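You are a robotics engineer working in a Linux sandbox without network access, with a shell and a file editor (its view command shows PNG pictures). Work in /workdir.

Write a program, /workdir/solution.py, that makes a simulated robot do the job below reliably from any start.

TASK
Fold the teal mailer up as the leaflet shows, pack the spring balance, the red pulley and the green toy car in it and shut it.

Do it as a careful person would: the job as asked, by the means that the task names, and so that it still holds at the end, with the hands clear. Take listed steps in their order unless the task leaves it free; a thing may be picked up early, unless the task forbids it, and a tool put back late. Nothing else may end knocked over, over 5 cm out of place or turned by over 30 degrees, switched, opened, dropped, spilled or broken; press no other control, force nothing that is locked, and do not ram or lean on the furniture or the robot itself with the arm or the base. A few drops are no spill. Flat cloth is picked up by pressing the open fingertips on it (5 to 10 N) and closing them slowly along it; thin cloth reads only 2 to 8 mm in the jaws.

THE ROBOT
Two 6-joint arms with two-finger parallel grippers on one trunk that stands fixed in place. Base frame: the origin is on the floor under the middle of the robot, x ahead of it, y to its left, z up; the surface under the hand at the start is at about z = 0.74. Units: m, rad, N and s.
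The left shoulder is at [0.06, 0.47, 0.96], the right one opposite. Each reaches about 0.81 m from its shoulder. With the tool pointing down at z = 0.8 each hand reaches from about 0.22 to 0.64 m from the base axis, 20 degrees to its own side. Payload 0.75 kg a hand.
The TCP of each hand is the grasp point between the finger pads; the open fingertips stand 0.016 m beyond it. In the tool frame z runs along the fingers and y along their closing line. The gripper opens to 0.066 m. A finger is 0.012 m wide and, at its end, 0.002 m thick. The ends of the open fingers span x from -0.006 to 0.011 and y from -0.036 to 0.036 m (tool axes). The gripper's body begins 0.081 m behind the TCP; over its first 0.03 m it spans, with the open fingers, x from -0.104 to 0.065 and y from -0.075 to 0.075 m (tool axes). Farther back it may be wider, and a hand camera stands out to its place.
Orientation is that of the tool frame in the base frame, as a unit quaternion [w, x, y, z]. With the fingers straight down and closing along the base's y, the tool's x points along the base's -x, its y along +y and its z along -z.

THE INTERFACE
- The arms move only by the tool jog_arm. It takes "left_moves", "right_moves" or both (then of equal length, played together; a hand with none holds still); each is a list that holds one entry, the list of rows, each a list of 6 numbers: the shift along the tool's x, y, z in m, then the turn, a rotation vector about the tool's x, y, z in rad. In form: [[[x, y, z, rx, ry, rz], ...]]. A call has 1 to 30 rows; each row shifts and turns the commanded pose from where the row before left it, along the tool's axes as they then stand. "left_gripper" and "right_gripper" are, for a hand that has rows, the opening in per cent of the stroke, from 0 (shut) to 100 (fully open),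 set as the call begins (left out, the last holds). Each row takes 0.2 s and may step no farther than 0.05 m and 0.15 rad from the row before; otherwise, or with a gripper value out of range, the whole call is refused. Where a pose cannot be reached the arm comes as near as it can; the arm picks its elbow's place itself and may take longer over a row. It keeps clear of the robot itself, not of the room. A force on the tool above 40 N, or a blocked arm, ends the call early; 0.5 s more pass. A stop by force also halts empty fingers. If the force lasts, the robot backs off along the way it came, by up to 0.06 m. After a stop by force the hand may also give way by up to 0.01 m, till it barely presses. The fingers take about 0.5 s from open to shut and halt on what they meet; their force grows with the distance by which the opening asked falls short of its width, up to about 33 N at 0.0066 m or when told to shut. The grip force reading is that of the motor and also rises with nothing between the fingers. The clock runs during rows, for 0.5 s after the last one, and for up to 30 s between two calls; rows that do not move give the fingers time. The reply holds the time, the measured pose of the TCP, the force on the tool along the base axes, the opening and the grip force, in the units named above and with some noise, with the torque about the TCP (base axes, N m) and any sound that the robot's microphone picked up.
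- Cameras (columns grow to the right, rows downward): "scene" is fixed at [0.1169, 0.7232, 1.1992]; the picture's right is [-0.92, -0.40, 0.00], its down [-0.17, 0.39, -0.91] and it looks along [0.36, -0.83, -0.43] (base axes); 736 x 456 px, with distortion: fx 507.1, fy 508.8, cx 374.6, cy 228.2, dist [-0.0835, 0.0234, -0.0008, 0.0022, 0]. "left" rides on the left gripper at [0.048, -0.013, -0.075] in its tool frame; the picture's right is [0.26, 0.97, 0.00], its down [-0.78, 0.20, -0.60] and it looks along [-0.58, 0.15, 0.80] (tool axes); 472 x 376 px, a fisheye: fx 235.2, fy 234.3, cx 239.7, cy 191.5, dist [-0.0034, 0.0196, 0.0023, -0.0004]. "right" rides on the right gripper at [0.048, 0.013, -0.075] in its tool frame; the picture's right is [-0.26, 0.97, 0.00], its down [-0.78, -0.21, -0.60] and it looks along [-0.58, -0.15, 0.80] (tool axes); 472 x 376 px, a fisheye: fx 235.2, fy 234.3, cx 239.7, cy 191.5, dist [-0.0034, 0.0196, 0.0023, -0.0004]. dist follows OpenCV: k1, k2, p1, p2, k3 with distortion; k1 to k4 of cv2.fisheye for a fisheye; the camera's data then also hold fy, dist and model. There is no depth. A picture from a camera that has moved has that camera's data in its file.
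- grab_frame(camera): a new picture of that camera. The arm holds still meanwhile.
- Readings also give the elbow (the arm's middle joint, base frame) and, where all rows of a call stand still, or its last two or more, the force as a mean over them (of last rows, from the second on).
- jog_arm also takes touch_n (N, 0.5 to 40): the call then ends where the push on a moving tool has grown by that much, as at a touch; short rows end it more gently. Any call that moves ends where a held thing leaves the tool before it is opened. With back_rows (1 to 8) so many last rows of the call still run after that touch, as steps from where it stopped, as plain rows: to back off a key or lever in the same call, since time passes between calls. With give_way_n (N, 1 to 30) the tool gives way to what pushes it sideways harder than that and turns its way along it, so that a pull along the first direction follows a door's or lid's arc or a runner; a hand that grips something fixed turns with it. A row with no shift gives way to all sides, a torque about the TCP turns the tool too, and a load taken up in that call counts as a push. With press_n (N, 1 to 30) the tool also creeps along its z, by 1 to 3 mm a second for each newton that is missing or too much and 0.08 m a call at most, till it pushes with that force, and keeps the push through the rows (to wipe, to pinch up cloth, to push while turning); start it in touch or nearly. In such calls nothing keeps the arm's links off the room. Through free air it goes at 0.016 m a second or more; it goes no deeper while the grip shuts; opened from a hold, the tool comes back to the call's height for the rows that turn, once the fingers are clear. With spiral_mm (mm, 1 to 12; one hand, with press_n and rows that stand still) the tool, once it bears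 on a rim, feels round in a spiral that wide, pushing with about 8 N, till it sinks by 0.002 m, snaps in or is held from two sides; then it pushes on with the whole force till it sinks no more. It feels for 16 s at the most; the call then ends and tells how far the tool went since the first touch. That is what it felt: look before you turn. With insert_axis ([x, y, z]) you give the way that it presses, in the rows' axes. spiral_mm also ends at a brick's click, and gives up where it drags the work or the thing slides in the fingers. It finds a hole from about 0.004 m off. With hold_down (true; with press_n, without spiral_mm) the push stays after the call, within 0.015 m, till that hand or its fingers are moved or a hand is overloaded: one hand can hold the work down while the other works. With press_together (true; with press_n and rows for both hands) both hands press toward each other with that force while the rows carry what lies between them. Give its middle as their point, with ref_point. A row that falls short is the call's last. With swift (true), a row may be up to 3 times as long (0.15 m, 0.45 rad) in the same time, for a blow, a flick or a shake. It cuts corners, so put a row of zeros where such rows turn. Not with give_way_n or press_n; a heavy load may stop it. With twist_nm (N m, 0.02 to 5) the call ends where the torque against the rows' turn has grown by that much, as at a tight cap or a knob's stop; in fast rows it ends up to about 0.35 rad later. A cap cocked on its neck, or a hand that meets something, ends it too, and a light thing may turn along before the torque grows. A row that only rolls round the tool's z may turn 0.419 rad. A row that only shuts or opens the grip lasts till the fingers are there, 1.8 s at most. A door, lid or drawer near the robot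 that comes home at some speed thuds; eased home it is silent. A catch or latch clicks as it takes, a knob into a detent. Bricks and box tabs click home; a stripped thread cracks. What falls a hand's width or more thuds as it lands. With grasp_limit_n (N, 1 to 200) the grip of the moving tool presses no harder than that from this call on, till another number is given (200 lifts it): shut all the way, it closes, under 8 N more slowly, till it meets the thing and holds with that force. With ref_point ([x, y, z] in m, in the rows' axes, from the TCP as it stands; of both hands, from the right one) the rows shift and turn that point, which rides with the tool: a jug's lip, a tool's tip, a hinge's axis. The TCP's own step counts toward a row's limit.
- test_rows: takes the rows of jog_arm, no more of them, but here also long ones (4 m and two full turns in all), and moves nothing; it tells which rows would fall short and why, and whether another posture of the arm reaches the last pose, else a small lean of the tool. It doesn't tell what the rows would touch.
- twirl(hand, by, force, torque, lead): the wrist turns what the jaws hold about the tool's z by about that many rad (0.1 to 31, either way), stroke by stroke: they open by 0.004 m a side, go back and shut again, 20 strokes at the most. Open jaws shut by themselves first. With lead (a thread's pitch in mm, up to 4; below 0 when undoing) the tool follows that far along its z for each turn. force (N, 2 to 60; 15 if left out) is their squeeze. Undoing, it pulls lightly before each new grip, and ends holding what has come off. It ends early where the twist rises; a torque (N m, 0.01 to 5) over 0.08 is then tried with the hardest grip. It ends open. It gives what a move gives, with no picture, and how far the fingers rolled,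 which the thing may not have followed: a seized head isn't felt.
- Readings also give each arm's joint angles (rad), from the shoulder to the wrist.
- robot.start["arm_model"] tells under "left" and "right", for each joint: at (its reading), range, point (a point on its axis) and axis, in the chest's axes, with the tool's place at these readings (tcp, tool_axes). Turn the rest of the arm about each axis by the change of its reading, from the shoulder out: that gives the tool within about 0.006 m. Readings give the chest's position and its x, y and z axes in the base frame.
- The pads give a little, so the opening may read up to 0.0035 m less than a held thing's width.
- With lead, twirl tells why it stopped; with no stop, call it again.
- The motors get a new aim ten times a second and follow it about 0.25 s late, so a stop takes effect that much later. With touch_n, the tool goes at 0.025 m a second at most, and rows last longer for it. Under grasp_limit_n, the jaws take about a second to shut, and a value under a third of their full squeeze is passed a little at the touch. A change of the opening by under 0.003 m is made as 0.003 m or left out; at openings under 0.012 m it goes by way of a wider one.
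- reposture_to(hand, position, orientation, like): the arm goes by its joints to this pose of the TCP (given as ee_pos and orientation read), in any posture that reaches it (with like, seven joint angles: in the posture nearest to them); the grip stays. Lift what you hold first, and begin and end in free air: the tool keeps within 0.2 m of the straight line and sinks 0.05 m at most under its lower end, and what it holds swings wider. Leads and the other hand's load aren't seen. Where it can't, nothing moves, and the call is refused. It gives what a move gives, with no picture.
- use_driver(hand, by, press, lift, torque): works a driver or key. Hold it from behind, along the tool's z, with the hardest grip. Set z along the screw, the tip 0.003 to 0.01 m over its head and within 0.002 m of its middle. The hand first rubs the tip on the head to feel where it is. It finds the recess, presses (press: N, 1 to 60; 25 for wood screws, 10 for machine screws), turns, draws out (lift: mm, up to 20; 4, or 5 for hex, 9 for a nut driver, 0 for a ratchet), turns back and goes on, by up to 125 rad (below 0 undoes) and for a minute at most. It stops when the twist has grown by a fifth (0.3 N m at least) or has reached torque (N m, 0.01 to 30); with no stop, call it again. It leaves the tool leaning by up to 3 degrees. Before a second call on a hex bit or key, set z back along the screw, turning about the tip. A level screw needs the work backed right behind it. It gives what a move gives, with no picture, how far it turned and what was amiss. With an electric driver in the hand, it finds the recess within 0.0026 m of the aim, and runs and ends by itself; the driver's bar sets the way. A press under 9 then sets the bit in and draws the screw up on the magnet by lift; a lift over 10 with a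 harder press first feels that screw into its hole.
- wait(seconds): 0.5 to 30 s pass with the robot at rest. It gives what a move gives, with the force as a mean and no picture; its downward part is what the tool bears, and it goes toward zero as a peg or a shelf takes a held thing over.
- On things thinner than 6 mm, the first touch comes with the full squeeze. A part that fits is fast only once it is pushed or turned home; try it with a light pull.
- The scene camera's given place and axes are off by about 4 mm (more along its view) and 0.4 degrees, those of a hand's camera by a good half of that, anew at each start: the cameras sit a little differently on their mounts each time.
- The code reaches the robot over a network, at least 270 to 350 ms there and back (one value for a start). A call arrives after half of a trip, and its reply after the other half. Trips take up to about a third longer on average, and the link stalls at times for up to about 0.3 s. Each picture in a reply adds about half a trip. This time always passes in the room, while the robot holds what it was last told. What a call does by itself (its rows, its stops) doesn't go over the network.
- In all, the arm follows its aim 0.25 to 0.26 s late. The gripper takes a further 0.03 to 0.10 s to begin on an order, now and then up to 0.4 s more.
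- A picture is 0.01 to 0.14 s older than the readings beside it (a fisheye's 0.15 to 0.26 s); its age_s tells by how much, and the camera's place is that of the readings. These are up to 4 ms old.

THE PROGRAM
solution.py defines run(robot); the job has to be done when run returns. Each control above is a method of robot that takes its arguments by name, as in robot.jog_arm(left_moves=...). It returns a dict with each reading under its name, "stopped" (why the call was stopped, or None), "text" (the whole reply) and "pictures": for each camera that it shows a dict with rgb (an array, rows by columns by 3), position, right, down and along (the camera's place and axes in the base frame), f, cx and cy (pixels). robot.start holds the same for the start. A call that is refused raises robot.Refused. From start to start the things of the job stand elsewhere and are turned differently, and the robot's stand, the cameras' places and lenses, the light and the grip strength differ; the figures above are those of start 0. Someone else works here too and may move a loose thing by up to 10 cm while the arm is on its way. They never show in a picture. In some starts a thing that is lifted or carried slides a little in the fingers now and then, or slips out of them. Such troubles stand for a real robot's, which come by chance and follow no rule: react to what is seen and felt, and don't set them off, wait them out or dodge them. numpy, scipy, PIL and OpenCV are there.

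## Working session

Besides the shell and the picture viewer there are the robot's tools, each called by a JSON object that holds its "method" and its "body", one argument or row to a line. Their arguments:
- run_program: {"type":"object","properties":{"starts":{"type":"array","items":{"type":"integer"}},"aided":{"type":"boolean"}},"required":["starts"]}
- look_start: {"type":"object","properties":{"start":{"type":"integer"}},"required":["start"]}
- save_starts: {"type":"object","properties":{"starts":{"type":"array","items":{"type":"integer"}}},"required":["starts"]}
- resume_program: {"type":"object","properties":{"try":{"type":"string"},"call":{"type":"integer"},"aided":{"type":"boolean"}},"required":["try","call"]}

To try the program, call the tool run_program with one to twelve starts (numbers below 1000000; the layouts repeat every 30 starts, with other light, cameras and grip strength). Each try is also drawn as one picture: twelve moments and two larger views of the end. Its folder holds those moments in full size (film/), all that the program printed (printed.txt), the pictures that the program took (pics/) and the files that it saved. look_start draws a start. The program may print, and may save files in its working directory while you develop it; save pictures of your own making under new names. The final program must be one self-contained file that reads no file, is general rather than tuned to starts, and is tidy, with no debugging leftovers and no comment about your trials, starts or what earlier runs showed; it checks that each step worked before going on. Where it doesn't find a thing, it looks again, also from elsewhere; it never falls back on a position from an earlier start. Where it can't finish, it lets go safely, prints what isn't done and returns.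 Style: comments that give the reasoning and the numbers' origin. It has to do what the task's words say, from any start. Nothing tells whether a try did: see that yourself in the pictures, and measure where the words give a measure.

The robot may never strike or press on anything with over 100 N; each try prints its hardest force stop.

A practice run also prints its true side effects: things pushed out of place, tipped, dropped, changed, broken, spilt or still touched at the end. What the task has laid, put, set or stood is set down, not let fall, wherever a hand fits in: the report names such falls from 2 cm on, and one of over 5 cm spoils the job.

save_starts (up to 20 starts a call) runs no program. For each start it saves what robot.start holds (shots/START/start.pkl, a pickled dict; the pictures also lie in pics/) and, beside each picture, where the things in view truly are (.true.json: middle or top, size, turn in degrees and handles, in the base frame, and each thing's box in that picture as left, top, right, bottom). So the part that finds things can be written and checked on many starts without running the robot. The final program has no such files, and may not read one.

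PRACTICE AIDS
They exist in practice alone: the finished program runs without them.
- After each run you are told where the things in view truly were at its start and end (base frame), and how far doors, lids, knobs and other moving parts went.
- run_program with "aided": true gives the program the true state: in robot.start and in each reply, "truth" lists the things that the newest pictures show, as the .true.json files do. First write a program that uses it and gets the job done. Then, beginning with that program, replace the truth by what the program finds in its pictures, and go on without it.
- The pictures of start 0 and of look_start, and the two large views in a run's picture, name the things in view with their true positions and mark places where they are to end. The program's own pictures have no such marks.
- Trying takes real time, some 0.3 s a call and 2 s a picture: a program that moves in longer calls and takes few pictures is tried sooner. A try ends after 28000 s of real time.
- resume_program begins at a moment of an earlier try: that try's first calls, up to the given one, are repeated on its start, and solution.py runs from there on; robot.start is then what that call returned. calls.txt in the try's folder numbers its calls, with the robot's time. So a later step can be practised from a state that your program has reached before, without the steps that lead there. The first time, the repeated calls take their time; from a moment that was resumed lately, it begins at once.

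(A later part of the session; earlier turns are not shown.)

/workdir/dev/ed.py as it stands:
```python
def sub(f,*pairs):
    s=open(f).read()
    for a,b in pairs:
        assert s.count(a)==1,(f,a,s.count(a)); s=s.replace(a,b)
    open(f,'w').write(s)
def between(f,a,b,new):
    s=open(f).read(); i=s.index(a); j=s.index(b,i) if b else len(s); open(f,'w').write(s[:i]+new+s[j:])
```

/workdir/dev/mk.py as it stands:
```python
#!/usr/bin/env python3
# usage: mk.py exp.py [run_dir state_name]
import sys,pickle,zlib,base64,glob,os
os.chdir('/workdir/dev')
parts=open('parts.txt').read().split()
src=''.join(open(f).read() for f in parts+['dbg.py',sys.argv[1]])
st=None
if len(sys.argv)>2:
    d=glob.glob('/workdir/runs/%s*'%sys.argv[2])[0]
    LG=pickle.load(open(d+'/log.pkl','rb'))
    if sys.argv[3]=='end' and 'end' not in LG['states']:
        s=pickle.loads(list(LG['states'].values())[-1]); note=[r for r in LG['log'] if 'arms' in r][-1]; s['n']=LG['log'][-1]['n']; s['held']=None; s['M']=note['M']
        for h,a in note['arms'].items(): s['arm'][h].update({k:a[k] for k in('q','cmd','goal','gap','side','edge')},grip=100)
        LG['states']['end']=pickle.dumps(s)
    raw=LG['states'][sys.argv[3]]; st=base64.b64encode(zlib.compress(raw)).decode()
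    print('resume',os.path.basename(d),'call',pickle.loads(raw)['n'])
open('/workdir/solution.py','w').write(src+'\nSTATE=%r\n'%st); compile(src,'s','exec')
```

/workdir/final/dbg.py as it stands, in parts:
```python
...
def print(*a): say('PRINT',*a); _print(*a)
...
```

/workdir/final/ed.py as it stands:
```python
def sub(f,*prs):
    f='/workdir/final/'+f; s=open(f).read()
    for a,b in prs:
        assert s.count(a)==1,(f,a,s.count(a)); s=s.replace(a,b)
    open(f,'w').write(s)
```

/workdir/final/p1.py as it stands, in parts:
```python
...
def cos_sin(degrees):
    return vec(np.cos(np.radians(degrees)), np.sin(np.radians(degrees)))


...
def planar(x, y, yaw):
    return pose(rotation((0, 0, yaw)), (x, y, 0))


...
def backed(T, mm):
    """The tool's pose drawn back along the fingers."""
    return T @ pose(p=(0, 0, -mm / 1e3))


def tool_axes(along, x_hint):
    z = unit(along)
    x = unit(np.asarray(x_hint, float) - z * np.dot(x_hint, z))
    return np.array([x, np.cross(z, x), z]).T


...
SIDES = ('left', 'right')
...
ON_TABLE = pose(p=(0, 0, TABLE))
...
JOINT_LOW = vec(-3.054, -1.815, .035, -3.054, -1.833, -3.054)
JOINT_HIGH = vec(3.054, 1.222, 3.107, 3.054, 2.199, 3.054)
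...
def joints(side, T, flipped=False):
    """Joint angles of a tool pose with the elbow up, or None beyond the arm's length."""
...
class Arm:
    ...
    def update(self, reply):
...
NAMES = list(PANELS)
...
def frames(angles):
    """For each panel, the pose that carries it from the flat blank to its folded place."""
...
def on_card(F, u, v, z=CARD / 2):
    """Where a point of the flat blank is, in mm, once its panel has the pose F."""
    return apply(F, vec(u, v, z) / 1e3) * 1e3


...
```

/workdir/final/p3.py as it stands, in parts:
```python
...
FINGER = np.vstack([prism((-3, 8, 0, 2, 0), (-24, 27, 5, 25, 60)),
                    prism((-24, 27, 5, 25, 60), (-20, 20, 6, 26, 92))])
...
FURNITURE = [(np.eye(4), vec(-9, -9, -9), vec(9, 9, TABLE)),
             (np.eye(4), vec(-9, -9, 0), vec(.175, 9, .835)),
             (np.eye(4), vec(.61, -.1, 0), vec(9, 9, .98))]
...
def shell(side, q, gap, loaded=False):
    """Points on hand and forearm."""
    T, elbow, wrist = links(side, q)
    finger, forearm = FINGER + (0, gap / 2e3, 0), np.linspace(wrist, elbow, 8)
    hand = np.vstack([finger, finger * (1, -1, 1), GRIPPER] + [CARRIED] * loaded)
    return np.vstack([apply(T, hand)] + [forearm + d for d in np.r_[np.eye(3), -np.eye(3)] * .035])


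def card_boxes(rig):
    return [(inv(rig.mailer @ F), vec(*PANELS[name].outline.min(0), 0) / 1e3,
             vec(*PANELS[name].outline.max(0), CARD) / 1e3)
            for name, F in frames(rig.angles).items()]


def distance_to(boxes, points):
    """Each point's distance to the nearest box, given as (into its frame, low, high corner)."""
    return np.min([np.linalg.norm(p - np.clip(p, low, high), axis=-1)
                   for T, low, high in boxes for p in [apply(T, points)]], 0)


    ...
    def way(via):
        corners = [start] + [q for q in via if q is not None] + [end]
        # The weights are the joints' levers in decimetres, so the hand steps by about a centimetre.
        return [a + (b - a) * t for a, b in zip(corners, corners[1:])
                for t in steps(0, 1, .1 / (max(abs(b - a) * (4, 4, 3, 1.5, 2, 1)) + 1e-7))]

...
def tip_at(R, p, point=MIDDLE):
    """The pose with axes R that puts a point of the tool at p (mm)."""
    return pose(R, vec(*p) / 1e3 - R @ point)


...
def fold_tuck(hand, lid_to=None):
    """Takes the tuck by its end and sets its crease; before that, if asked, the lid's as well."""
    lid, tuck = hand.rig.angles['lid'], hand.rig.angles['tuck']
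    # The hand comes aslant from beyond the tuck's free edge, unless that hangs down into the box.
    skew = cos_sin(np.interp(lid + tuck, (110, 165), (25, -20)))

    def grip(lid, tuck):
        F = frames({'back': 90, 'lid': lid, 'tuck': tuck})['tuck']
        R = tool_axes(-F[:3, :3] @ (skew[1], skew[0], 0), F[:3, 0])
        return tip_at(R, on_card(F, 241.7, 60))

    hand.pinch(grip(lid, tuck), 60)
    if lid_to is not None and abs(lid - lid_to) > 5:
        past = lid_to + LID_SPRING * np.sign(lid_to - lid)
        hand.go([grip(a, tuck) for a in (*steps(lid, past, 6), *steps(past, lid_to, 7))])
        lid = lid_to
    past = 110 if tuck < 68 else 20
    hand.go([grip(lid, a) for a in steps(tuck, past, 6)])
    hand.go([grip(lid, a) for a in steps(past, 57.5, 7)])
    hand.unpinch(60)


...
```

```bash
cd /workdir && sed -n 341,680p final/p4.py; cat final/e2.py final/mk.py final/env.py
```

```text
        rig.known.update(front=90., back=90.)
    rig.angles.update(rig.known)


def fold_right_wall(rig, left, right):
    fold_side(rig, right, left)


def fold_left_wall(rig, left, right):
    fold_side(rig, left, right)


def fold_flaps(rig, left, right):
    work('fold the tuck', lambda a: a['tuck'] > 40, lambda i: fold_tuck(left),
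         (right, hold_wall), {'tuck': POISED['tuck']})
    for hand, other in ((left, right), (right, left)):
        wing = hand.own('wing')
        work(f'fold the {wing}', lambda a: a[wing] > 32, lambda i: fold_wing(hand),
             (other, hold_wall), {wing: 44})
        work(f'crease the {wing}', lambda a: a[wing] > 83, lambda i: crease_wing(hand),
             (other, hold_wall), {wing: 92}, last=True)
    work('lean the lid back', lambda a: a['lid'] < -18, lambda i: lean_lid(left),
         (right, hold_ridge), {'lid': -28, 'tuck': 42}, last=True)


def shut_lid(rig, left, right):
    holder = (right, hold_ridge)

    def poised(angles):
        return 6 < angles['lid'] < 22 and 44 < angles['tuck'] < 68

    def poise(attempt):
        if rig.angles['lid'] < -10:
            swing_lid(left)
        else:
            fold_tuck(left, POISED['lid'])

    def shut(attempt):
        if rig.angles['lid'] < 72:
            work('stand the lid up', poised, poise, holder, POISED, tries=4)
            take_hold(*holder)
            tuck_in(left)
        else:       # the tuck is in, but the lid has crept up
            left.work_with(MIDDLE)
            left.travel(moved(lid_press(72, 10), z=50), 56)
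            left.arrive(lid_press(72, 10))
        release(rig)        # the wings come down beside the holding hand
        to_lookout(right)
        press_lid(left)

    # With the tuck outside the front wall, the lid springs back to about 54 degrees.
    work('shut the lid', lambda a: a['lid'] > 85, shut, holder,
         {'lid': 90, 'tuck': 90}, {'lid': 54, 'tuck': 44}, tries=4)


# ==================================================================================================
# Packing
# ==================================================================================================

ASIDE = 120     # mm beyond its lookout, the left hand leaves the box to the right one


@dataclass
class Load:
    good: Good
    grip: np.ndarray        # the tool's pose in the frame of the good's berth
    way: list               # its poses in the base frame, down to where the good was picked up


def in_box(rig, place):
    return (abs(apply(inv(rig.mailer), place[:3, 3])[:2]) < (.054, .0815)).all()


def stowed(rig, good, place):
    """In the box, and clear of the way that the tuck takes down the front wall."""
    corners = vec((1, 1, 0), (1, -1, 0), (-1, -1, 0), (-1, 1, 0)) * (good.length, good.body[1], 0)
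    return in_box(rig, place) and apply(inv(rig.mailer) @ place, corners / 2e3)[:, 0].min() > -.044


def locate(rig, picture, good):
    """Finds a good in a picture: on the board, or lower down on the table or the box's floor."""
    C = rig.camera_pose(picture)
    board = find_board(picture, C)
    if board and board[1] < 8:
        rig.board = board[0]
    place = find_good(picture, C, good, moved(BOARD_PLANE, v=100), .4)
    if place is None or (abs(apply(inv(rig.board), place[:3, 3])[:2]) < BOARD_SIZE / 2e3).all():
        return place
    floor = TABLE + CARD / 1e3 * in_box(rig, place)
    return find_good(picture, C, good, pose(p=(*place[:2, 3], floor)), .1)


def seek(hand, good, first):
    """Looks for a good where it should be, then all round, and measures it from close by."""
    rig = hand.rig
    box, board = rig.mailer[:3, 3], rig.board[:3, 3]
    for target in (first, board, (box + board) / 2, box, board + (-.12, 0, 0), board + (0, -.15, 0),
                   board + (.12, 0, 0), box + (-.08, .15, 0)):
        place = locate(rig, look_at(hand, target, .28), good)
        if place is not None:
            place = locate(rig, look_at(hand, place[:3, 3], .2), good)
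        if place is not None:
            return place
    raise Stuck(f'the {good.name} is not to be seen')


def berth(rig, good):
    """The good's pose as it is set down: tilted with the hand, its low edge 2 mm over the floor."""
    u, v, tilt = good.berth
    z = CARD + 2 + good.body[1] / 2 * cos_sin(tilt)[1]
    return rig.mailer @ pose(Ry(-tilt) @ Rz(-90), vec(u, v, z) / 1e3)


def choose_grasp(hand, good, place, gap):
    """The tool's pose relative to the good as it lies and to its berth.

    The best grasp is clear of the card, upright, and turns the wrist least.
    """
    rig, options = hand.rig, []
    for turn, flip, roll in itertools.product((180,) if good is PULLEY else (0, 180),
                                              (0, 180), (0, 20, -20)):
        grip = tip_at(Ry(good.lean) @ Rx(180) @ Rz(flip), (good.grip, 0, 6))
        grasp = pose(Rz(turn) @ Rx(roll)) @ grip
        postures = [joints(hand.side, T) for T in (place @ grasp, berth(rig, good) @ grip)]
        room = min(off_card(rig, hand.side, backed(place @ grasp, d), gap) for d in (0, 30, 60))
        if room > .002 and postures[1] is not None:
            score = min(room, .008) * 1e3 - abs(roll) / 8 - max(abs(q[5]) for q in postures)
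            options.append((score, grasp, grip))
    if not options:
        raise Setback('there is no room to grip it')
    return max(options, key=lambda option: option[0])[1:]


def above(T, mm):
    return moved(T, z=mm)


def along_lid(T, mm):
    """Higher by the hand's own tilt away from the lid, but not sideways."""
    return moved(T, *-mm * unit(T[:3, 2] * (1, 0, 1)))


def into_box(T):
    """The way in from the hand's side, over the side wall and in front of the lid's wing."""
    top = along_lid(T, 80)
    return [moved(top, -12, 200 - apply(top, MIDDLE)[1] * 1e3), moved(top, -12), top]


def holding(hand):
    if hand.arm.gap < 8:        # the narrowest of the goods reads 19 mm
        hand.rig.load = None
    return bool(hand.rig.load)


def pick(hand, good, place, confirmed):
    """Grips a good across its width. `confirmed`: it has been seen twice at this very place."""
    rig, boxed = hand.rig, in_box(hand.rig, place)
    gap, lift = good.body[1] + (10 if boxed else 20), along_lid if boxed else above
    grasp, grip = choose_grasp(hand, good, place, gap)
    T = hand.local(place @ grasp)
    way = into_box(T) if boxed else [above(T, 70)]
    hand.work_with(MIDDLE)
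    hand.travel(way[0], gap)
    hand.arrive(way + [lift(T, 25)])
    # It may have been moved while the arm was on its way. A last look also centres the jaws.
    picture = rig.look(hand.side)
    seen = find_good(picture, rig.camera_pose(picture), good, place, .09)
    along, across, yaw = (1, 1, 0) if seen is None else to_planar(inv(place) @ seen)
    yaw = (yaw + np.pi / 2) % np.pi - np.pi / 2
    if abs(along) < .012 and abs(across) < .007 and abs(yaw) < .17:
        T = hand.local(place @ planar(0, across, yaw / 2) @ grasp)
    elif not confirmed:
        hand.go(way[::-1], free=True)
        raise Setback('it lies elsewhere now')
    hand.go(T, step=.008, free=True)
    hand.go(gap=0, still=4)
    rig.load = Load(good, grip, [hand.world(step) for step in way + [T]])
    if not holding(hand):
        hand.go(gap=gap, still=2)
        hand.go(way[::-1])
        raise Setback('the jaws came up empty')
    hand.go(lift(T, 25), step=.01)
    hand.go(way[::-1])


def set_down(hand, way, T):
    """Lowers the load from the way's end till it is felt to rest, or to T; lets go and leaves."""
    def over(mm):
        return moved(T, *mm * unit(way[-1][:3, 3] - T[:3, 3]))

    hand.go(over(14), step=.012, free=True)
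    limit = max(hand.upward_force() + 6, 9)
    for height in (9, 6, 3, 0):
        hand.go(over(height))
        if hand.upward_force() > limit:
            break
    hand.rig.load = None
    hand.go(gap=hand.arm.gap + 10, still=3)
    hand.go(way[-1], step=.012)
    hand.go(way[::-1], free=True)


def put_back(hand):
    """Returns what the hand carries to where it was picked up."""
    if holding(hand):
        *way, T = map(hand.local, hand.rig.load.way)
        hand.travel(way[0])
        hand.go(way, free=True)
        set_down(hand, way, T)


def stow(hand):
    rig, good, grip = hand.rig, hand.rig.load.good, hand.rig.load.grip
    T, box = hand.local(berth(rig, good) @ grip), rig.mailer
    way = into_box(T)
    hand.travel(way[0])
    observe(rig, aside=ASIDE)
    if apart(box, rig.mailer)[0] > .008:
        raise Setback('the box has been moved')
    rig.mailer = box        # as measured from close by
    hand.go(way[1:], free=True)
    hand.arrive(along_lid(T, 30), step=.012)
    picture, held = rig.look(hand.side), hand.arm.true() @ inv(grip)
    seen = find_good(picture, rig.camera_pose(picture), good, held, .09, share=.95)
    if not holding(hand):
        raise Setback('it slipped out')
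    # If it has slid along the jaws, the hand makes up for that. The look is good to about 7 mm.
    slid = 0 if seen is None else (inv(held) @ seen)[0, 3]
    if .009 < abs(slid) < .03:
        T = hand.local(berth(rig, good) @ planar(-slid, 0, 0) @ grip)
    set_down(hand, into_box(T), T)


def bring_box(rig):
    """The right shoulder meets its stop at the berths once the box lies beyond y = 0.11."""
    choose_bench(rig, ROOM_BOX)
    recentre(rig, strictly=rig.mailer[1, 3] > .09)
    to_lookout(Hand(rig, 'left'), v=ASIDE)


def pack(hand, good, where):
    """Puts one good in the box, from wherever it lies or falls, till it is seen lying there."""
    rig, place = hand.rig, None
    for attempt in range(9):
        try:
            before, place = place, seek(hand, good, where)
            where = place[:3, 3]
            if stowed(rig, good, place) or (attempt > 4 and in_box(rig, place)):
                return
            pick(hand, good, place, before is not None and apart(before, place)[0] < .005)
            stow(hand)
            where = berth(rig, good)[:3, 3]
        except Setback as setback:
            print(f'Setback ({good.name}): {setback}')
            if rig.load and not holding(hand):
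                where = vec(*hand.arm.true()[:2, 3], TABLE)
            recover(rig)
            put_back(hand)
            observe(rig)
            bring_box(rig)
    raise Stuck(f'could not pack the {good.name}')


def pack_goods(rig, left, right):
    put_back(right)
    bring_box(rig)
    for good in GOODS:
        pack(right, good, rig.board[:3, 3])
    for _ in range(3):      # one may have pushed another aside
        picture = look_at(right, rig.mailer[:3, 3], .24)
        places = [locate(rig, picture, good) for good in GOODS]
        astray = [good for good, place in zip(GOODS, places)
                  if place is None or not stowed(rig, good, place)]
        if not astray:
            break
        for good in astray:
            pack(right, good, rig.mailer[:3, 3])
    observe(rig)


# ==================================================================================================
# The job
# ==================================================================================================

STAGES = [('find the mailer and the goods', look_round),
          ('lay the blank straight', lay_out),
          ('fold up the front and back wall', fold_walls),
          ('fold the ears in', fold_ears),
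          ('roll the right wall', fold_right_wall),
          ('roll the left wall', fold_left_wall),
          ('fold the tuck and the wings', fold_flaps),
          ('pack the goods', pack_goods),
          ('shut the lid', shut_lid)]


def carry_out(rig, stage):
    """Runs a stage. Each skips what is done already, so it can begin again after a setback."""
    for attempt in range(3):
        try:
            if attempt:
                recover(rig)
                if stage not in (look_round, lay_out):
                    observe(rig)
            return stage(rig, Hand(rig, 'left'), Hand(rig, 'right'))
        except Setback as setback:
            print(f'Setback: {setback}')
    raise Stuck('too many setbacks')


def let_go(rig):
    """Puts back what is carried and takes both hands away, as far as each of these works."""
    def withdraw(side):
        if not rig.busy(side):      # never open the jaws on a load in the air
            to_lookout(Hand(rig, side))

    for step in (lambda: recover(rig), lambda: put_back(Hand(rig, 'right')),
                 lambda: withdraw('left'), lambda: withdraw('right')):
        try:
            step()
        except Setback as setback:
            print(f'Setback while letting go: {setback}')


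def run(robot):
    rig = Rig(robot)
    for i, (_, stage) in enumerate(STAGES):
        try:
            carry_out(rig, stage)
        except Exception as trouble:        # whatever went wrong, the hands have to come clear
            print(f'Stopped: {trouble}. Not done: ' + '; '.join(name for name, _ in STAGES[i:]))
            let_go(rig)
            return
    print(f'The goods are packed and the lid is seen shut, at {rig.angles["lid"]:.0f} degrees.')
def bad_tuck(hand):
    """Takes lid and tuck in a fork from above, bends the tuck under and leads it into the box.

    With the lid upright the fork's push goes into the table and does not shift the box.
    """
    def fork(lid, tuck, slack=0):
        """Pose and opening with the front fingertip on the tuck and the rear one behind the lid."""
        tilt = np.interp(lid, (-20, 10, 70), (-10, 5, 28))
        front = on_card(frames({'back': 90, 'lid': lid, 'tuck': tuck})['tuck'], 247.7, 0, 0)
        across, normal = Ry(-tilt)[:, 0], on_lid(lid, 0, 1) - on_lid(lid, 0)
        gap = (on_lid(lid, 0) - front) @ normal / (across @ normal) + slack
        return lid_jaws(front + across * gap, tilt, gap, -5, 12), gap

    start = hand.rig.angles['lid']
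    T, gap = fork(start, hand.rig.angles['tuck'], 12)
    hand.work_with(MIDDLE)
    hand.travel(backed(T, 50), gap)
    hand.arrive(backed(T, 6))
    for tuck, slack in ((60, 9), (62, 4)):
        T, gap = fork(start, tuck, slack)
        hand.go(T, gap=gap, push=(0, 0, -2), rows=3)
        if hand.error()[2] > 7:     # a tuck that bends holds the hand up by 3 mm at most
            raise Setback('the fingers have missed the tuck')
    for lid in (*steps(start, 52, 12), 58, 64):
        T, gap = fork(lid, 62)
        hand.go(T, gap=gap, push=(-.5, 0, -2), rows=3)
    hand.go(lid_press(72, 10), gap=56, push=(0, 0, -1), rows=3)



good_tuck=tuck_in; first=[1]
def tuck_in(hand): (bad_tuck if first and first.pop() else good_tuck)(hand)
def main(rig,left,right):
    global VERB; VERB=True
    stages(rig,8)
#!/usr/bin/env python3
# mk.py            -> pure final solution.py
# mk.py e.py [run state] -> dev build with logging (final/dbg.py) and main() from e.py
import sys,pickle,zlib,base64,glob,os
os.chdir('/workdir/final')
src=''.join(open('p%d.py'%i).read() for i in(1,2,3,4))
if len(sys.argv)>1:
    st=None
    if len(sys.argv)>2:
        d=glob.glob('/workdir/runs/%s'%sys.argv[2])[0]; raw=pickle.load(open(d+'/log.pkl','rb'))['states'][sys.argv[3]]
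        st=base64.b64encode(zlib.compress(raw)).decode(); print('resume',os.path.basename(d),'call',pickle.loads(raw)['n'])
    src+=open('dbg.py').read()+open(sys.argv[1]).read()+'\nSTATE=%r\n'%st
compile(src,'s','exec'); open('/workdir/solution.py','w').write(src)
import sys,os,glob,pickle,time
exec(''.join(open('/workdir/final/p%d.py'%i).read() for i in(1,2,3,4)))
np.set_printoptions(suppress=True,linewidth=200,precision=2)
def load(run):
    L=pickle.load(open('/workdir/runs/%s/log.pkl'%run,'rb'))['log']
    for r in L:
        if 'pic' in r and r['pic']['rgb'].ndim<3: r['pic']['rgb']=cv2.imdecode(r['pic']['rgb'],1)
    return L
class NoRig: arms={}
def pic_of(c):
    p=Picture(NoRig,dict(pictures={c['name']:c}),c['name'])
    if c['name']!='scene': p.given,p.q=c['X'],c['q']
    return p
OLD={'front':'front','back':'back','lid':'lid','tuck':'tuck'}
for s in SIDES:
    for a,b in(('fear','front ear'),('bear','back ear'),('outer','outer'),('top','top'),('inner','inner'),('wing','wing')): OLD[a+s[0].upper()]=s+' '+b
def new(d): return {OLD.get(k,k):float(v) for k,v in d.items() if OLD.get(k,k) in PANELS}
def short(k): w=k.split(); return k if len(w)==1 else (w[1] if len(w)==2 else w[1][0]+'ear')+w[0][0].upper()
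```

```bash
cd /workdir && cat > final/t_skew.py <<'EOF'
exec(open('/workdir/final/env.py').read())
class R: pass
rig=R(); rig.mailer=ON_TABLE@planar(.345,.07,0)
base={n:0. for n in NAMES}
base.update({'front':90,'back':90})
for s in SIDES:
    for k in('outer','top','inner','front ear','back ear','wing'): base[s+' '+k]=90
def grip(lid,tuck,sk):
    skew=cos_sin(sk)
    F = frames({'back': 90, 'lid': lid, 'tuck': tuck})['tuck']
    R = tool_axes(-F[:3, :3] @ (skew[1], skew[0], 0), F[:3, 0])
    return tip_at(R, on_card(F, 241.7, 60))
for lid0,tuck0 in((0,0),(30,50),(54,43),(65,60),(70,90)):
  for sk in (25,10,0,-10,-20):
    print('start',lid0,tuck0,'skew',sk)
    seq=[(lid0,tuck0,60),(lid0,tuck0,0)]+([(-22,tuck0,0),(13,tuck0,0),(13,110,0),(13,57,60)] if lid0 else [(0,110,0),(0,57,60)])
    for lid,tuck,b in seq:
        T=rig.mailer@backed(grip(lid,tuck,sk),b); q=joints('left',T)
        if q is None: print('   ',lid,tuck,b,'none'); continue
        rig.angles={**base,'lid':lid,'tuck':tuck}
        P=shell('left',q,50 if b else 3)
        boxes=[x for n,x in zip(NAMES,card_boxes(rig)) if n not in('tuck',)]
        P2=P[len(FINGER)*2:]
        print('   ',lid,tuck,b,q,'lim %.2f'%np.min([q-JOINT_LOW,JOINT_HIGH-q]),'minx %.3f minz %.3f'%(P[:,0].min(),P[:,2].min()),'furn %.3f'%distance_to(FURNITURE,P).min(),'card %.3f fing %.3f'%(distance_to(boxes,P2).min(),distance_to(boxes,P[:len(FINGER)*2]).min()))
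EOF
python3 final/t_skew.py
```

```text
start 0 0 skew 25
    0 0 60 [0.26 0.22 2.07 1.38 1.1  0.96] lim 1.00 minx 0.145 minz 0.907 furn 0.135 card 0.147 fing 0.064
    0 0 0 [0.4  0.32 2.01 1.5  0.99 0.92] lim 0.90 minx 0.165 minz 0.882 furn 0.135 card 0.087 fing 0.019
    0 110 0 [ 0.55  0.65  2.34  2.54  1.59 -1.8 ] lim 0.51 minx 0.220 minz 0.802 furn 0.062 card 0.046 fing 0.000
    0 57 60 [ 0.38  0.15  2.52  2.17  1.04 -0.64] lim 0.59 minx 0.121 minz 0.877 furn 0.109 card 0.129 fing 0.038
start 0 0 skew 10
    0 0 60 [0.2  0.38 2.12 1.63 1.31 0.65] lim 0.84 minx 0.189 minz 0.853 furn 0.113 card 0.140 fing 0.055
    0 0 0 [0.36 0.44 2.06 1.76 1.22 0.64] lim 0.78 minx 0.197 minz 0.842 furn 0.102 card 0.080 fing 0.016
    0 110 0 [ 0.42  0.61  2.23  2.15  1.46 -1.66] lim 0.61 minx 0.227 minz 0.812 furn 0.072 card 0.059 fing 0.000
    0 57 60 [ 0.24  0.38  2.34  1.89  1.33 -0.6 ] lim 0.76 minx 0.187 minz 0.856 furn 0.116 card 0.131 fing 0.040
start 0 0 skew 0
    0 0 60 [0.19 0.52 2.12 1.74 1.48 0.49] lim 0.70 minx 0.223 minz 0.813 furn 0.073 card 0.134 fing 0.049
    0 0 0 [0.35 0.55 2.06 1.88 1.39 0.51] lim 0.67 minx 0.220 minz 0.813 furn 0.073 card 0.074 fing 0.014
    0 110 0 [ 0.37  0.61  2.12  1.91  1.42 -1.53] lim 0.61 minx 0.230 minz 0.819 furn 0.079 card 0.065 fing 0.000
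    0 57 60 [ 0.2   0.52  2.19  1.75  1.49 -0.57] lim 0.70 minx 0.223 minz 0.836 furn 0.096 card 0.129 fing 0.042
start 0 0 skew -10
    0 0 60 [0.2  0.67 2.09 1.82 1.66 0.38] lim 0.54 minx 0.254 minz 0.776 furn 0.036 card 0.122 fing 0.043
    0 0 0 [0.36 0.66 2.03 1.97 1.58 0.42] lim 0.56 minx 0.242 minz 0.787 furn 0.047 card 0.063 fing 0.010
    0 110 0 [ 0.35  0.62  1.99  1.7   1.43 -1.38] lim 0.60 minx 0.235 minz 0.824 furn 0.084 card 0.069 fing 0.000
    0 57 60 [ 0.19  0.67  2.01  1.65  1.64 -0.53] lim 0.56 minx 0.253 minz 0.817 furn 0.077 card 0.119 fing 0.040
start 0 0 skew -20
    0 0 60 [0.24 0.83 2.02 1.9  1.84 0.3 ] lim 0.36 minx 0.279 minz 0.744 furn 0.004 card 0.096 fing 0.037
    0 0 0 [0.39 0.78 1.98 2.05 1.76 0.36] lim 0.44 minx 0.260 minz 0.765 furn 0.025 card 0.040 fing 0.006
    0 110 0 [ 0.34  0.65  1.84  1.51  1.47 -1.25] lim 0.57 minx 0.242 minz 0.830 furn 0.072 card 0.068 fing 0.000
    0 57 60 [ 0.2   0.8   1.81  1.58  1.78 -0.49] lim 0.42 minx 0.277 minz 0.799 furn 0.059 card 0.106 fing 0.036
start 30 50 skew 25
    30 50 60 [ 0.53  0.39  2.73  2.53  1.48 -1.4 ] lim 0.37 minx 0.165 minz 0.828 furn 0.042 card 0.121 fing 0.041
    30 50 0 [ 0.69  0.43  2.55  2.68  1.36 -1.34] lim 0.38 minx 0.165 minz 0.823 furn 0.051 card 0.063 fing 0.013
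    -22 50 0 [0.42 0.34 2.08 1.79 0.87 0.24] lim 0.88 minx 0.169 minz 0.867 furn 0.124 card 0.074 fing 0.013
    13 50 0 [ 0.59  0.29  2.46  2.47  1.06 -0.89] lim 0.59 minx 0.144 minz 0.853 furn 0.093 card 0.074 fing 0.013
    13 110 0 [ 0.58  0.74  2.35  2.53  1.76 -2.07] lim 0.44 minx 0.228 minz 0.788 furn 0.048 card 0.031 fing 0.000
    13 57 60 [ 0.45  0.23  2.65  2.39  1.22 -1.07] lim 0.46 minx 0.138 minz 0.854 furn 0.073 card 0.126 fing 0.038
start 30 50 skew 10
    30 50 60 [ 0.3   0.47  2.54  2.04  1.48 -1.28] lim 0.57 minx 0.205 minz 0.821 furn 0.072 card 0.122 fing 0.042
    30 50 0 [ 0.51  0.5   2.42  2.23  1.4  -1.23] lim 0.68 minx 0.197 minz 0.819 furn 0.079 card 0.065 fing 0.010
    -22 50 0 [0.35 0.51 2.01 1.84 1.2  0.11] lim 0.72 minx 0.211 minz 0.832 furn 0.092 card 0.073 fing 0.010
    13 50 0 [ 0.45  0.43  2.33  2.12  1.28 -0.78] lim 0.78 minx 0.187 minz 0.842 furn 0.102 card 0.073 fing 0.010
    13 110 0 [ 0.45  0.65  2.27  2.17  1.54 -1.96] lim 0.57 minx 0.231 minz 0.804 furn 0.064 card 0.055 fing 0.000
    13 57 60 [ 0.27  0.4   2.45  1.97  1.39 -0.95] lim 0.66 minx 0.191 minz 0.840 furn 0.100 card 0.129 fing 0.040
start 30 50 skew 0
    30 50 60 [ 0.24  0.54  2.38  1.8   1.52 -1.17] lim 0.68 minx 0.224 minz 0.816 furn 0.076 card 0.123 fing 0.042
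    30 50 0 [ 0.44  0.56  2.3   1.99  1.45 -1.14] lim 0.67 minx 0.215 minz 0.816 furn 0.076 card 0.064 fing 0.007
    -22 50 0 [0.33 0.63 1.94 1.85 1.4  0.07] lim 0.60 minx 0.238 minz 0.806 furn 0.066 card 0.074 fing 0.007
    13 50 0 [ 0.4   0.53  2.21  1.94  1.42 -0.73] lim 0.69 minx 0.213 minz 0.835 furn 0.095 card 0.071 fing 0.007
    13 110 0 [ 0.4   0.6   2.19  1.94  1.44 -1.82] lim 0.62 minx 0.228 minz 0.815 furn 0.075 card 0.064 fing 0.000
    13 57 60 [ 0.21  0.51  2.28  1.77  1.5  -0.88] lim 0.70 minx 0.220 minz 0.831 furn 0.091 card 0.126 fing 0.042
start 30 50 skew -10
    30 50 60 [ 0.22  0.62  2.19  1.62  1.58 -1.07] lim 0.61 minx 0.242 minz 0.811 furn 0.071 card 0.116 fing 0.040
    30 50 0 [ 0.4   0.62  2.16  1.8   1.52 -1.05] lim 0.60 minx 0.230 minz 0.813 furn 0.073 card 0.058 fing 0.003
    -22 50 0 [0.32 0.75 1.84 1.85 1.58 0.04] lim 0.47 minx 0.261 minz 0.783 furn 0.043 card 0.068 fing 0.003
    13 50 0 [ 0.37  0.63  2.07  1.8   1.55 -0.68] lim 0.59 minx 0.235 minz 0.825 furn 0.085 card 0.063 fing 0.003
    13 110 0 [ 0.37  0.58  2.08  1.73  1.38 -1.67] lim 0.64 minx 0.225 minz 0.824 furn 0.084 card 0.068 fing 0.000
    13 57 60 [ 0.2   0.63  2.09  1.63  1.61 -0.81] lim 0.59 minx 0.245 minz 0.820 furn 0.080 card 0.118 fing 0.040
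start 30 50 skew -20
    30 50 60 [ 0.22  0.7   2.    1.49  1.68 -0.97] lim 0.52 minx 0.259 minz 0.806 furn 0.066 card 0.105 fing 0.036
    30 50 0 [ 0.39  0.69  2.01  1.64  1.61 -0.97] lim 0.53 minx 0.244 minz 0.809 furn 0.069 card 0.049 fing 0.000
    -22 50 0 [0.33 0.87 1.72 1.87 1.75 0.04] lim 0.35 minx 0.279 minz 0.763 furn 0.023 card 0.059 fing 0.000
    13 50 0 [ 0.36  0.73  1.92  1.69  1.68 -0.63] lim 0.49 minx 0.254 minz 0.816 furn 0.076 card 0.052 fing 0.000
    13 110 0 [ 0.37  0.58  1.96  1.52  1.38 -1.5 ] lim 0.64 minx 0.225 minz 0.833 furn 0.093 card 0.068 fing 0.000
    13 57 60 [ 0.21  0.74  1.89  1.52  1.73 -0.73] lim 0.47 minx 0.267 minz 0.810 furn 0.070 card 0.106 fing 0.036
start 54 43 skew 25
    54 43 60 [ 0.65  0.81  2.71  2.61  1.96 -1.87] lim 0.24 minx 0.133 minz 0.772 furn 0.000 card 0.121 fing 0.043
    54 43 0 [ 0.79  0.72  2.56  2.79  1.75 -1.73] lim 0.27 minx 0.158 minz 0.775 furn 0.000 card 0.061 fing 0.016
    -22 43 0 [0.4  0.35 2.03 1.68 0.89 0.44] lim 0.87 minx 0.173 minz 0.868 furn 0.115 card 0.077 fing 0.016
    13 43 0 [ 0.57  0.25  2.44  2.38  0.98 -0.71] lim 0.67 minx 0.137 minz 0.862 furn 0.099 card 0.077 fing 0.016
    13 110 0 [ 0.58  0.74  2.35  2.53  1.76 -2.07] lim 0.44 minx 0.228 minz 0.788 furn 0.048 card 0.031 fing 0.000
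    13 57 60 [ 0.45  0.23  2.65  2.39  1.22 -1.07] lim 0.46 minx 0.138 minz 0.854 furn 0.073 card 0.126 fing 0.038
start 54 43 skew 10
    54 43 60 [ 0.35  0.7   2.58  2.09  1.66 -1.81] lim 0.52 minx 0.197 minz 0.777 furn 0.026 card 0.121 fing 0.043
    54 43 0 [ 0.58  0.68  2.47  2.32  1.6  -1.7 ] lim 0.54 minx 0.207 minz 0.779 furn 0.037 card 0.061 fing 0.012
    -22 43 0 [0.34 0.51 1.99 1.8  1.2  0.26] lim 0.71 minx 0.212 minz 0.831 furn 0.091 card 0.075 fing 0.012
    13 43 0 [ 0.44  0.41  2.32  2.09  1.26 -0.63] lim 0.79 minx 0.183 minz 0.848 furn 0.108 card 0.075 fing 0.012
    13 110 0 [ 0.45  0.65  2.27  2.17  1.54 -1.96] lim 0.57 minx 0.231 minz 0.804 furn 0.064 card 0.055 fing 0.000
    13 57 60 [ 0.27  0.4   2.45  1.97  1.39 -0.95] lim 0.66 minx 0.191 minz 0.840 furn 0.100 card 0.129 fing 0.040
start 54 43 skew 0
    54 43 60 [ 0.27  0.66  2.45  1.84  1.56 -1.66] lim 0.56 minx 0.225 minz 0.781 furn 0.041 card 0.122 fing 0.042
    54 43 0 [ 0.49  0.67  2.37  2.06  1.52 -1.6 ] lim 0.55 minx 0.225 minz 0.781 furn 0.041 card 0.062 fing 0.008
    -22 43 0 [0.32 0.63 1.93 1.84 1.39 0.2 ] lim 0.59 minx 0.238 minz 0.803 furn 0.063 card 0.074 fing 0.008
    13 43 0 [ 0.4   0.53  2.2   1.94  1.42 -0.59] lim 0.70 minx 0.212 minz 0.833 furn 0.093 card 0.073 fing 0.008
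    13 110 0 [ 0.4   0.6   2.19  1.94  1.44 -1.82] lim 0.62 minx 0.228 minz 0.815 furn 0.075 card 0.064 fing 0.000
    13 57 60 [ 0.21  0.51  2.28  1.77  1.5  -0.88] lim 0.70 minx 0.220 minz 0.831 furn 0.091 card 0.126 fing 0.042
start 54 43 skew -10
    54 43 60 [ 0.24  0.66  2.29  1.63  1.54 -1.5 ] lim 0.56 minx 0.250 minz 0.785 furn 0.045 card 0.116 fing 0.040
    54 43 0 [ 0.44  0.67  2.25  1.83  1.49 -1.48] lim 0.55 minx 0.237 minz 0.783 furn 0.043 card 0.057 fing 0.004
    -22 43 0 [0.32 0.75 1.84 1.88 1.58 0.16] lim 0.47 minx 0.261 minz 0.779 furn 0.039 card 0.068 fing 0.004
    13 43 0 [ 0.37  0.64  2.07  1.82  1.57 -0.56] lim 0.59 minx 0.236 minz 0.818 furn 0.078 card 0.064 fing 0.004
    13 110 0 [ 0.37  0.58  2.08  1.73  1.38 -1.67] lim 0.64 minx 0.225 minz 0.824 furn 0.084 card 0.068 fing 0.000
    13 57 60 [ 0.2   0.63  2.09  1.63  1.61 -0.81] lim 0.59 minx 0.245 minz 0.820 furn 0.080 card 0.118 fing 0.040
start 54 43 skew -20
    54 43 60 [ 0.25  0.69  2.12  1.46  1.57 -1.35] lim 0.53 minx 0.255 minz 0.788 furn 0.048 card 0.105 fing 0.036
    54 43 0 [ 0.42  0.69  2.12  1.63  1.51 -1.35] lim 0.53 minx 0.242 minz 0.785 furn 0.045 card 0.048 fing 0.000
    -22 43 0 [0.33 0.87 1.74 1.91 1.75 0.14] lim 0.35 minx 0.278 minz 0.759 furn 0.019 card 0.060 fing 0.000
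    13 43 0 [ 0.37  0.74  1.92  1.73  1.71 -0.53] lim 0.48 minx 0.256 minz 0.806 furn 0.066 card 0.053 fing 0.000
    13 110 0 [ 0.37  0.58  1.96  1.52  1.38 -1.5 ] lim 0.64 minx 0.225 minz 0.833 furn 0.093 card 0.068 fing 0.000
    13 57 60 [ 0.21  0.74  1.89  1.52  1.73 -0.73] lim 0.47 minx 0.267 minz 0.810 furn 0.070 card 0.106 fing 0.036
start 65 60 skew 25
    65 60 60 [ 0.6   1.14  2.49  2.39  2.19 -2.47] lim 0.00 minx 0.138 minz 0.714 furn 0.000 card 0.106 fing 0.027
    65 60 0 [ 0.76  1.01  2.39  2.65  2.05 -2.26] lim 0.15 minx 0.159 minz 0.728 furn 0.000 card 0.046 fing 0.010
    -22 60 0 [ 0.43  0.34  2.14  1.95  0.87 -0.06] lim 0.88 minx 0.166 minz 0.866 furn 0.126 card 0.069 fing 0.010
    13 60 0 [ 0.6   0.35  2.48  2.55  1.18 -1.13] lim 0.50 minx 0.156 minz 0.842 furn 0.090 card 0.069 fing 0.010
    13 110 0 [ 0.58  0.74  2.35  2.53  1.76 -2.07] lim 0.44 minx 0.228 minz 0.788 furn 0.048 card 0.031 fing 0.000
    13 57 60 [ 0.45  0.23  2.65  2.39  1.22 -1.07] lim 0.46 minx 0.138 minz 0.854 furn 0.073 card 0.126 fing 0.038
start 65 60 skew 10
    65 60 60 [ 0.35  0.92  2.48  2.03  1.79 -2.4 ] lim 0.31 minx 0.195 minz 0.740 furn 0.000 card 0.117 fing 0.029
    65 60 0 [ 0.58  0.86  2.39  2.28  1.74 -2.26] lim 0.36 minx 0.204 minz 0.746 furn 0.006 card 0.058 fing 0.008
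    -22 60 0 [ 0.36  0.51  2.05  1.89  1.2  -0.11] lim 0.72 minx 0.210 minz 0.834 furn 0.094 card 0.071 fing 0.008
    13 60 0 [ 0.46  0.46  2.34  2.15  1.32 -0.99] lim 0.76 minx 0.193 minz 0.834 furn 0.094 card 0.071 fing 0.008
    13 110 0 [ 0.45  0.65  2.27  2.17  1.54 -1.96] lim 0.57 minx 0.231 minz 0.804 furn 0.064 card 0.055 fing 0.000
    13 57 60 [ 0.27  0.4   2.45  1.97  1.39 -0.95] lim 0.66 minx 0.191 minz 0.840 furn 0.100 card 0.129 fing 0.040
start 65 60 skew 0
    65 60 60 [ 0.28  0.78  2.42  1.85  1.59 -2.24] lim 0.45 minx 0.219 minz 0.758 furn 0.018 card 0.122 fing 0.031
    65 60 0 [ 0.5   0.77  2.35  2.07  1.56 -2.17] lim 0.45 minx 0.219 minz 0.758 furn 0.018 card 0.062 fing 0.006
    -22 60 0 [ 0.33  0.63  1.95  1.85  1.4  -0.12] lim 0.59 minx 0.238 minz 0.811 furn 0.071 card 0.073 fing 0.006
    13 60 0 [ 0.4   0.54  2.21  1.94  1.42 -0.91] lim 0.68 minx 0.215 minz 0.830 furn 0.090 card 0.069 fing 0.006
    13 110 0 [ 0.4   0.6   2.19  1.94  1.44 -1.82] lim 0.62 minx 0.228 minz 0.815 furn 0.075 card 0.064 fing 0.000
    13 57 60 [ 0.21  0.51  2.28  1.77  1.5  -0.88] lim 0.70 minx 0.220 minz 0.831 furn 0.091 card 0.126 fing 0.042
start 65 60 skew -10
    65 60 60 [ 0.25  0.67  2.33  1.67  1.46 -2.04] lim 0.55 minx 0.241 minz 0.773 furn 0.033 card 0.116 fing 0.032
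    65 60 0 [ 0.46  0.7   2.28  1.87  1.42 -2.02] lim 0.52 minx 0.233 minz 0.767 furn 0.027 card 0.057 fing 0.003
    -22 60 0 [ 0.32  0.75  1.83  1.82  1.58 -0.12] lim 0.47 minx 0.261 minz 0.791 furn 0.051 card 0.068 fing 0.003
    13 60 0 [ 0.37  0.63  2.07  1.77  1.53 -0.84] lim 0.60 minx 0.234 minz 0.824 furn 0.084 card 0.062 fing 0.003
    13 110 0 [ 0.37  0.58  2.08  1.73  1.38 -1.67] lim 0.64 minx 0.225 minz 0.824 furn 0.084 card 0.068 fing 0.000
    13 57 60 [ 0.2   0.63  2.09  1.63  1.61 -0.81] lim 0.59 minx 0.245 minz 0.820 furn 0.080 card 0.118 fing 0.040
start 65 60 skew -20
    65 60 60 [ 0.26  0.61  2.21  1.48  1.39 -1.83] lim 0.61 minx 0.238 minz 0.788 furn 0.048 card 0.105 fing 0.033
    65 60 0 [ 0.45  0.65  2.19  1.66  1.34 -1.85] lim 0.57 minx 0.232 minz 0.776 furn 0.036 card 0.048 fing 0.000
    -22 60 0 [ 0.32  0.87  1.69  1.81  1.74 -0.11] lim 0.35 minx 0.279 minz 0.774 furn 0.034 card 0.055 fing 0.000
    13 60 0 [ 0.36  0.71  1.91  1.64  1.64 -0.77] lim 0.51 minx 0.251 minz 0.818 furn 0.078 card 0.052 fing 0.000
    13 110 0 [ 0.37  0.58  1.96  1.52  1.38 -1.5 ] lim 0.64 minx 0.225 minz 0.833 furn 0.093 card 0.068 fing 0.000
    13 57 60 [ 0.21  0.74  1.89  1.52  1.73 -0.73] lim 0.47 minx 0.267 minz 0.810 furn 0.070 card 0.106 fing 0.036
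start 70 90 skew 25
    70 90 60 [ 0.43  1.27  2.18  2.02  2.13 -3.06] lim -0.05 minx 0.189 minz 0.657 furn 0.000 card 0.095 fing 0.022
    70 90 0 [ 0.62  1.16  2.16  2.28  2.1  -2.9 ] lim 0.07 minx 0.197 minz 0.681 furn 0.000 card 0.035 fing 0.000
    -22 90 0 [ 0.48  0.42  2.27  2.36  1.07 -0.9 ] lim 0.70 minx 0.182 minz 0.842 furn 0.102 card 0.063 fing 0.000
    13 90 0 [ 0.61  0.59  2.44  2.61  1.57 -1.72] lim 0.44 minx 0.203 minz 0.807 furn 0.058 card 0.046 fing 0.000
    13 110 0 [ 0.58  0.74  2.35  2.53  1.76 -2.07] lim 0.44 minx 0.228 minz 0.788 furn 0.048 card 0.031 fing 0.000
    13 57 60 [ 0.45  0.23  2.65  2.39  1.22 -1.07] lim 0.46 minx 0.138 minz 0.854 furn 0.073 card 0.126 fing 0.038
start 70 90 skew 10
    70 90 60 [ 0.3   1.02  2.32  1.9   1.8  -2.98] lim 0.07 minx 0.204 minz 0.719 furn 0.000 card 0.110 fing 0.028
    70 90 0 [ 0.52  0.97  2.26  2.14  1.78 -2.86] lim 0.19 minx 0.207 minz 0.729 furn 0.000 card 0.050 fing 0.000
    -22 90 0 [ 0.37  0.55  2.11  2.03  1.27 -0.76] lim 0.67 minx 0.218 minz 0.833 furn 0.093 card 0.069 fing 0.002
    13 90 0 [ 0.46  0.57  2.32  2.19  1.46 -1.59] lim 0.65 minx 0.216 minz 0.814 furn 0.074 card 0.059 fing 0.002
    13 110 0 [ 0.45  0.65  2.27  2.17  1.54 -1.96] lim 0.57 minx 0.231 minz 0.804 furn 0.064 card 0.055 fing 0.000
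    13 57 60 [ 0.27  0.4   2.45  1.97  1.39 -0.95] lim 0.66 minx 0.191 minz 0.840 furn 0.100 card 0.129 fing 0.040
start 70 90 skew 0
    70 90 60 [ 0.27  0.84  2.37  1.84  1.59 -2.86] lim 0.19 minx 0.214 minz 0.746 furn 0.006 card 0.121 fing 0.030
    70 90 0 [ 0.49  0.84  2.3   2.06  1.57 -2.79] lim 0.26 minx 0.214 minz 0.746 furn 0.006 card 0.061 fing 0.000
    -22 90 0 [ 0.33  0.64  1.97  1.86  1.4  -0.68] lim 0.58 minx 0.240 minz 0.827 furn 0.078 card 0.068 fing 0.003
    13 90 0 [ 0.4   0.58  2.2   1.95  1.43 -1.46] lim 0.64 minx 0.222 minz 0.819 furn 0.079 card 0.065 fing 0.003
    13 110 0 [ 0.4   0.6   2.19  1.94  1.44 -1.82] lim 0.62 minx 0.228 minz 0.815 furn 0.075 card 0.064 fing 0.000
    13 57 60 [ 0.21  0.51  2.28  1.77  1.5  -0.88] lim 0.70 minx 0.220 minz 0.831 furn 0.091 card 0.126 fing 0.042
start 70 90 skew -10
    70 90 60 [ 0.27  0.66  2.39  1.76  1.39 -2.7 ] lim 0.36 minx 0.223 minz 0.772 furn 0.032 card 0.120 fing 0.032
    70 90 0 [ 0.48  0.71  2.31  1.97  1.36 -2.67] lim 0.38 minx 0.220 minz 0.762 furn 0.022 card 0.060 fing 0.000
    -22 90 0 [ 0.31  0.74  1.81  1.73  1.54 -0.61] lim 0.48 minx 0.260 minz 0.819 furn 0.054 card 0.065 fing 0.002
    13 90 0 [ 0.37  0.6   2.07  1.73  1.45 -1.33] lim 0.62 minx 0.229 minz 0.822 furn 0.082 card 0.065 fing 0.002
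    13 110 0 [ 0.37  0.58  2.08  1.73  1.38 -1.67] lim 0.64 minx 0.225 minz 0.824 furn 0.084 card 0.068 fing 0.000
    13 57 60 [ 0.2   0.63  2.09  1.63  1.61 -0.81] lim 0.59 minx 0.245 minz 0.820 furn 0.080 card 0.118 fing 0.040
start 70 90 skew -20
    70 90 60 [ 0.3   0.5   2.37  1.65  1.21 -2.49] lim 0.57 minx 0.214 minz 0.799 furn 0.059 card 0.119 fing 0.034
    70 90 0 [ 0.49  0.59  2.29  1.84  1.16 -2.51] lim 0.54 minx 0.216 minz 0.779 furn 0.039 card 0.059 fing 0.000
    -22 90 0 [ 0.31  0.84  1.64  1.64  1.68 -0.54] lim 0.38 minx 0.276 minz 0.812 furn 0.034 card 0.062 fing 0.000
    13 90 0 [ 0.36  0.64  1.92  1.54  1.5  -1.2 ] lim 0.58 minx 0.237 minz 0.826 furn 0.086 card 0.063 fing 0.000
    13 110 0 [ 0.37  0.58  1.96  1.52  1.38 -1.5 ] lim 0.64 minx 0.225 minz 0.833 furn 0.093 card 0.068 fing 0.000
    13 57 60 [ 0.21  0.74  1.89  1.52  1.73 -0.73] lim 0.47 minx 0.267 minz 0.810 furn 0.070 card 0.106 fing 0.036
```

```bash
cd /workdir && cat final/ed.py && python3 - <<'EOF'
exec(open('/workdir/final/ed.py').read())
sub('p3.py',("""    # The hand comes aslant from beyond the tuck's free edge, unless that hangs down into the box.
    skew = cos_sin(np.interp(lid + tuck, (110, 165), (25, -20)))
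""","""    # The hand comes aslant from beyond an upright tuck's free edge. The more the tuck hangs over,
    # the less room the robot's stand and the table leave there, so the slant goes the other way.
    skew = cos_sin(np.interp(lid + tuck, (0, 165), (25, -20)))
"""))
EOF
python3 final/mk.py e2.py 065_start18 pack_goods
```

```text
def sub(f,*prs):
    f='/workdir/final/'+f; s=open(f).read()
    for a,b in prs:
        assert s.count(a)==1,(f,a,s.count(a)); s=s.replace(a,b)
    open(f,'w').write(s)
resume 065_start18 call 806
```

{"method": "resume_program", "body": {
  "try": "065_start18",
  "call": 806,
  "aided": true
}}

```text
start 18: the program ran to its end; ended at 2033 s after 116 calls; force stops 0; side effects: none; picture: runs/067_start18/film.png
truly, at the start (base frame, m): teal mailer middle [0.361, 0.218, 0.741], turned -105.0 degrees; spring balance middle [0.391, -0.142, 0.77], turned -35.0 degrees; teal mailer inside top [0.365, 0.217, 0.743], turned -105.0 degrees; red pulley middle [0.429, -0.083, 0.77], turned -35.0 degrees; green toy car middle [0.349, -0.198, 0.774], turned -35.0 degrees; green car rear left wheel middle [0.336, -0.177, 0.768], turned to 0.0 degrees (shut 0.0, open 360.0); goods board middle [0.388, -0.14, 0.754], turned -35.0 degrees; green car front left wheel middle [0.374, -0.203, 0.768], turned to 0.0 degrees (shut 0.0, open 360.0); teal mailer front wall middle [0.281, 0.24, 0.741], turned to 0.0 degrees (shut 90.0, open 0.0); teal mailer back wall middle [0.442, 0.197, 0.741], turned to -0.0 degrees (shut 90.0, open 0.0); teal mailer left outer wall middle [0.392, 0.332, 0.741], turned to -0.0 degrees (shut 90.0, open 0.0); teal mailer right inner wall middle [0.313, 0.042, 0.741], turned to 0.0 degrees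 (shut 90.0, open 0.0); teal mailer left front ear middle [0.31, 0.345, 0.741], turned to -0.0 degrees (shut 90.0, open 0.0); teal mailer right outer wall middle [0.33, 0.105, 0.741], turned to -0.0 degrees (shut 90.0, open 0.0); teal mailer right front ear middle [0.253, 0.135, 0.741], turned to -0.0 degrees (shut 90.0, open 0.0); teal mailer left back ear middle [0.469, 0.302, 0.741], turned to 0.0 degrees (shut 90.0, open 0.0)
truly, at the end (base frame, m): teal mailer right wall top middle [0.344, 0.014, 0.801], turned to 88.0 degrees (shut 90.0, open 0.0); teal mailer left wall top middle [0.355, 0.184, 0.801], turned to 88.7 degrees (shut 90.0, open 0.0); teal mailer right lid wing middle [0.346, 0.023, 0.777], turned to 92.5 degrees (shut 90.0, open 0.0); teal mailer left lid wing middle [0.355, 0.176, 0.777], turned to 89.0 degrees (shut 90.0, open 0.0); teal mailer right outer wall middle [0.344, 0.01, 0.771], turned to 89.5 degrees (shut 90.0, open 0.0); teal mailer right inner wall middle [0.345, 0.017, 0.772], turned to 91.3 degrees (shut 90.0, open 0.0); teal mailer left outer wall middle [0.355, 0.187, 0.771], turned to 89.5 degrees (shut 90.0, open 0.0); teal mailer left inner wall middle [0.355, 0.18, 0.772], turned to 90.6 degrees (shut 90.0, open 0.0); teal mailer lid middle [0.35, 0.099, 0.798], turned to 91.5 degrees (shut 90.0, open 0.0); goods board middle [0.388, -0.14, 0.754], turned -35.0 degrees; teal mailer back wall middle [0.403, 0.095, 0.771], turned to 91.1 degrees (shut 90.0, open 0.0); teal mailer front wall middle [0.295, 0.102, 0.771], turned to 89.4 degrees (shut 90.0, open 0.0); mailer leaflet middle [0.732, 0.081, 0.873], turned -99.0 degrees
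truly, parts that move: green car rear left wheel turns from 0 (shut) to 360 (open) degrees: 0 at the start, 0 to 0 on the way, 0 at the end; green car front left wheel turns from 0 (shut) to 360 (open) degrees: 0 at the start, 0 to 0 on the way, 0 at the end; teal mailer front wall turns from 90 (shut) to 0 (open) degrees: 0 at the start, 0 to 91.3 on the way, 89.4 at the end; teal mailer back wall turns from 90 (shut) to 0 (open) degrees: -0 at the start, -0 to 91.3 on the way, 91.1 at the end; teal mailer left outer wall turns from 90 (shut) to 0 (open) degrees: -0 at the start, -0 to 89.5 on the way, 89.5 at the end; teal mailer right inner wall turns from 90 (shut) to 0 (open) degrees: 0 at the start, 0 to 91.4 on the way, 91.3 at the end; teal mailer left front ear turns from 90 (shut) to 0 (open) degrees: -0 at the start, -0 to -0 on the way, -0 at the end; teal mailer right outer wall turns from 90 (shut) to 0 (open) degrees: -0 at the start, -0 to 90.4 on the way, 89.5 at the end
Once more: shut the lid
The goods are packed and the lid is seen shut, at 92 degrees.
```

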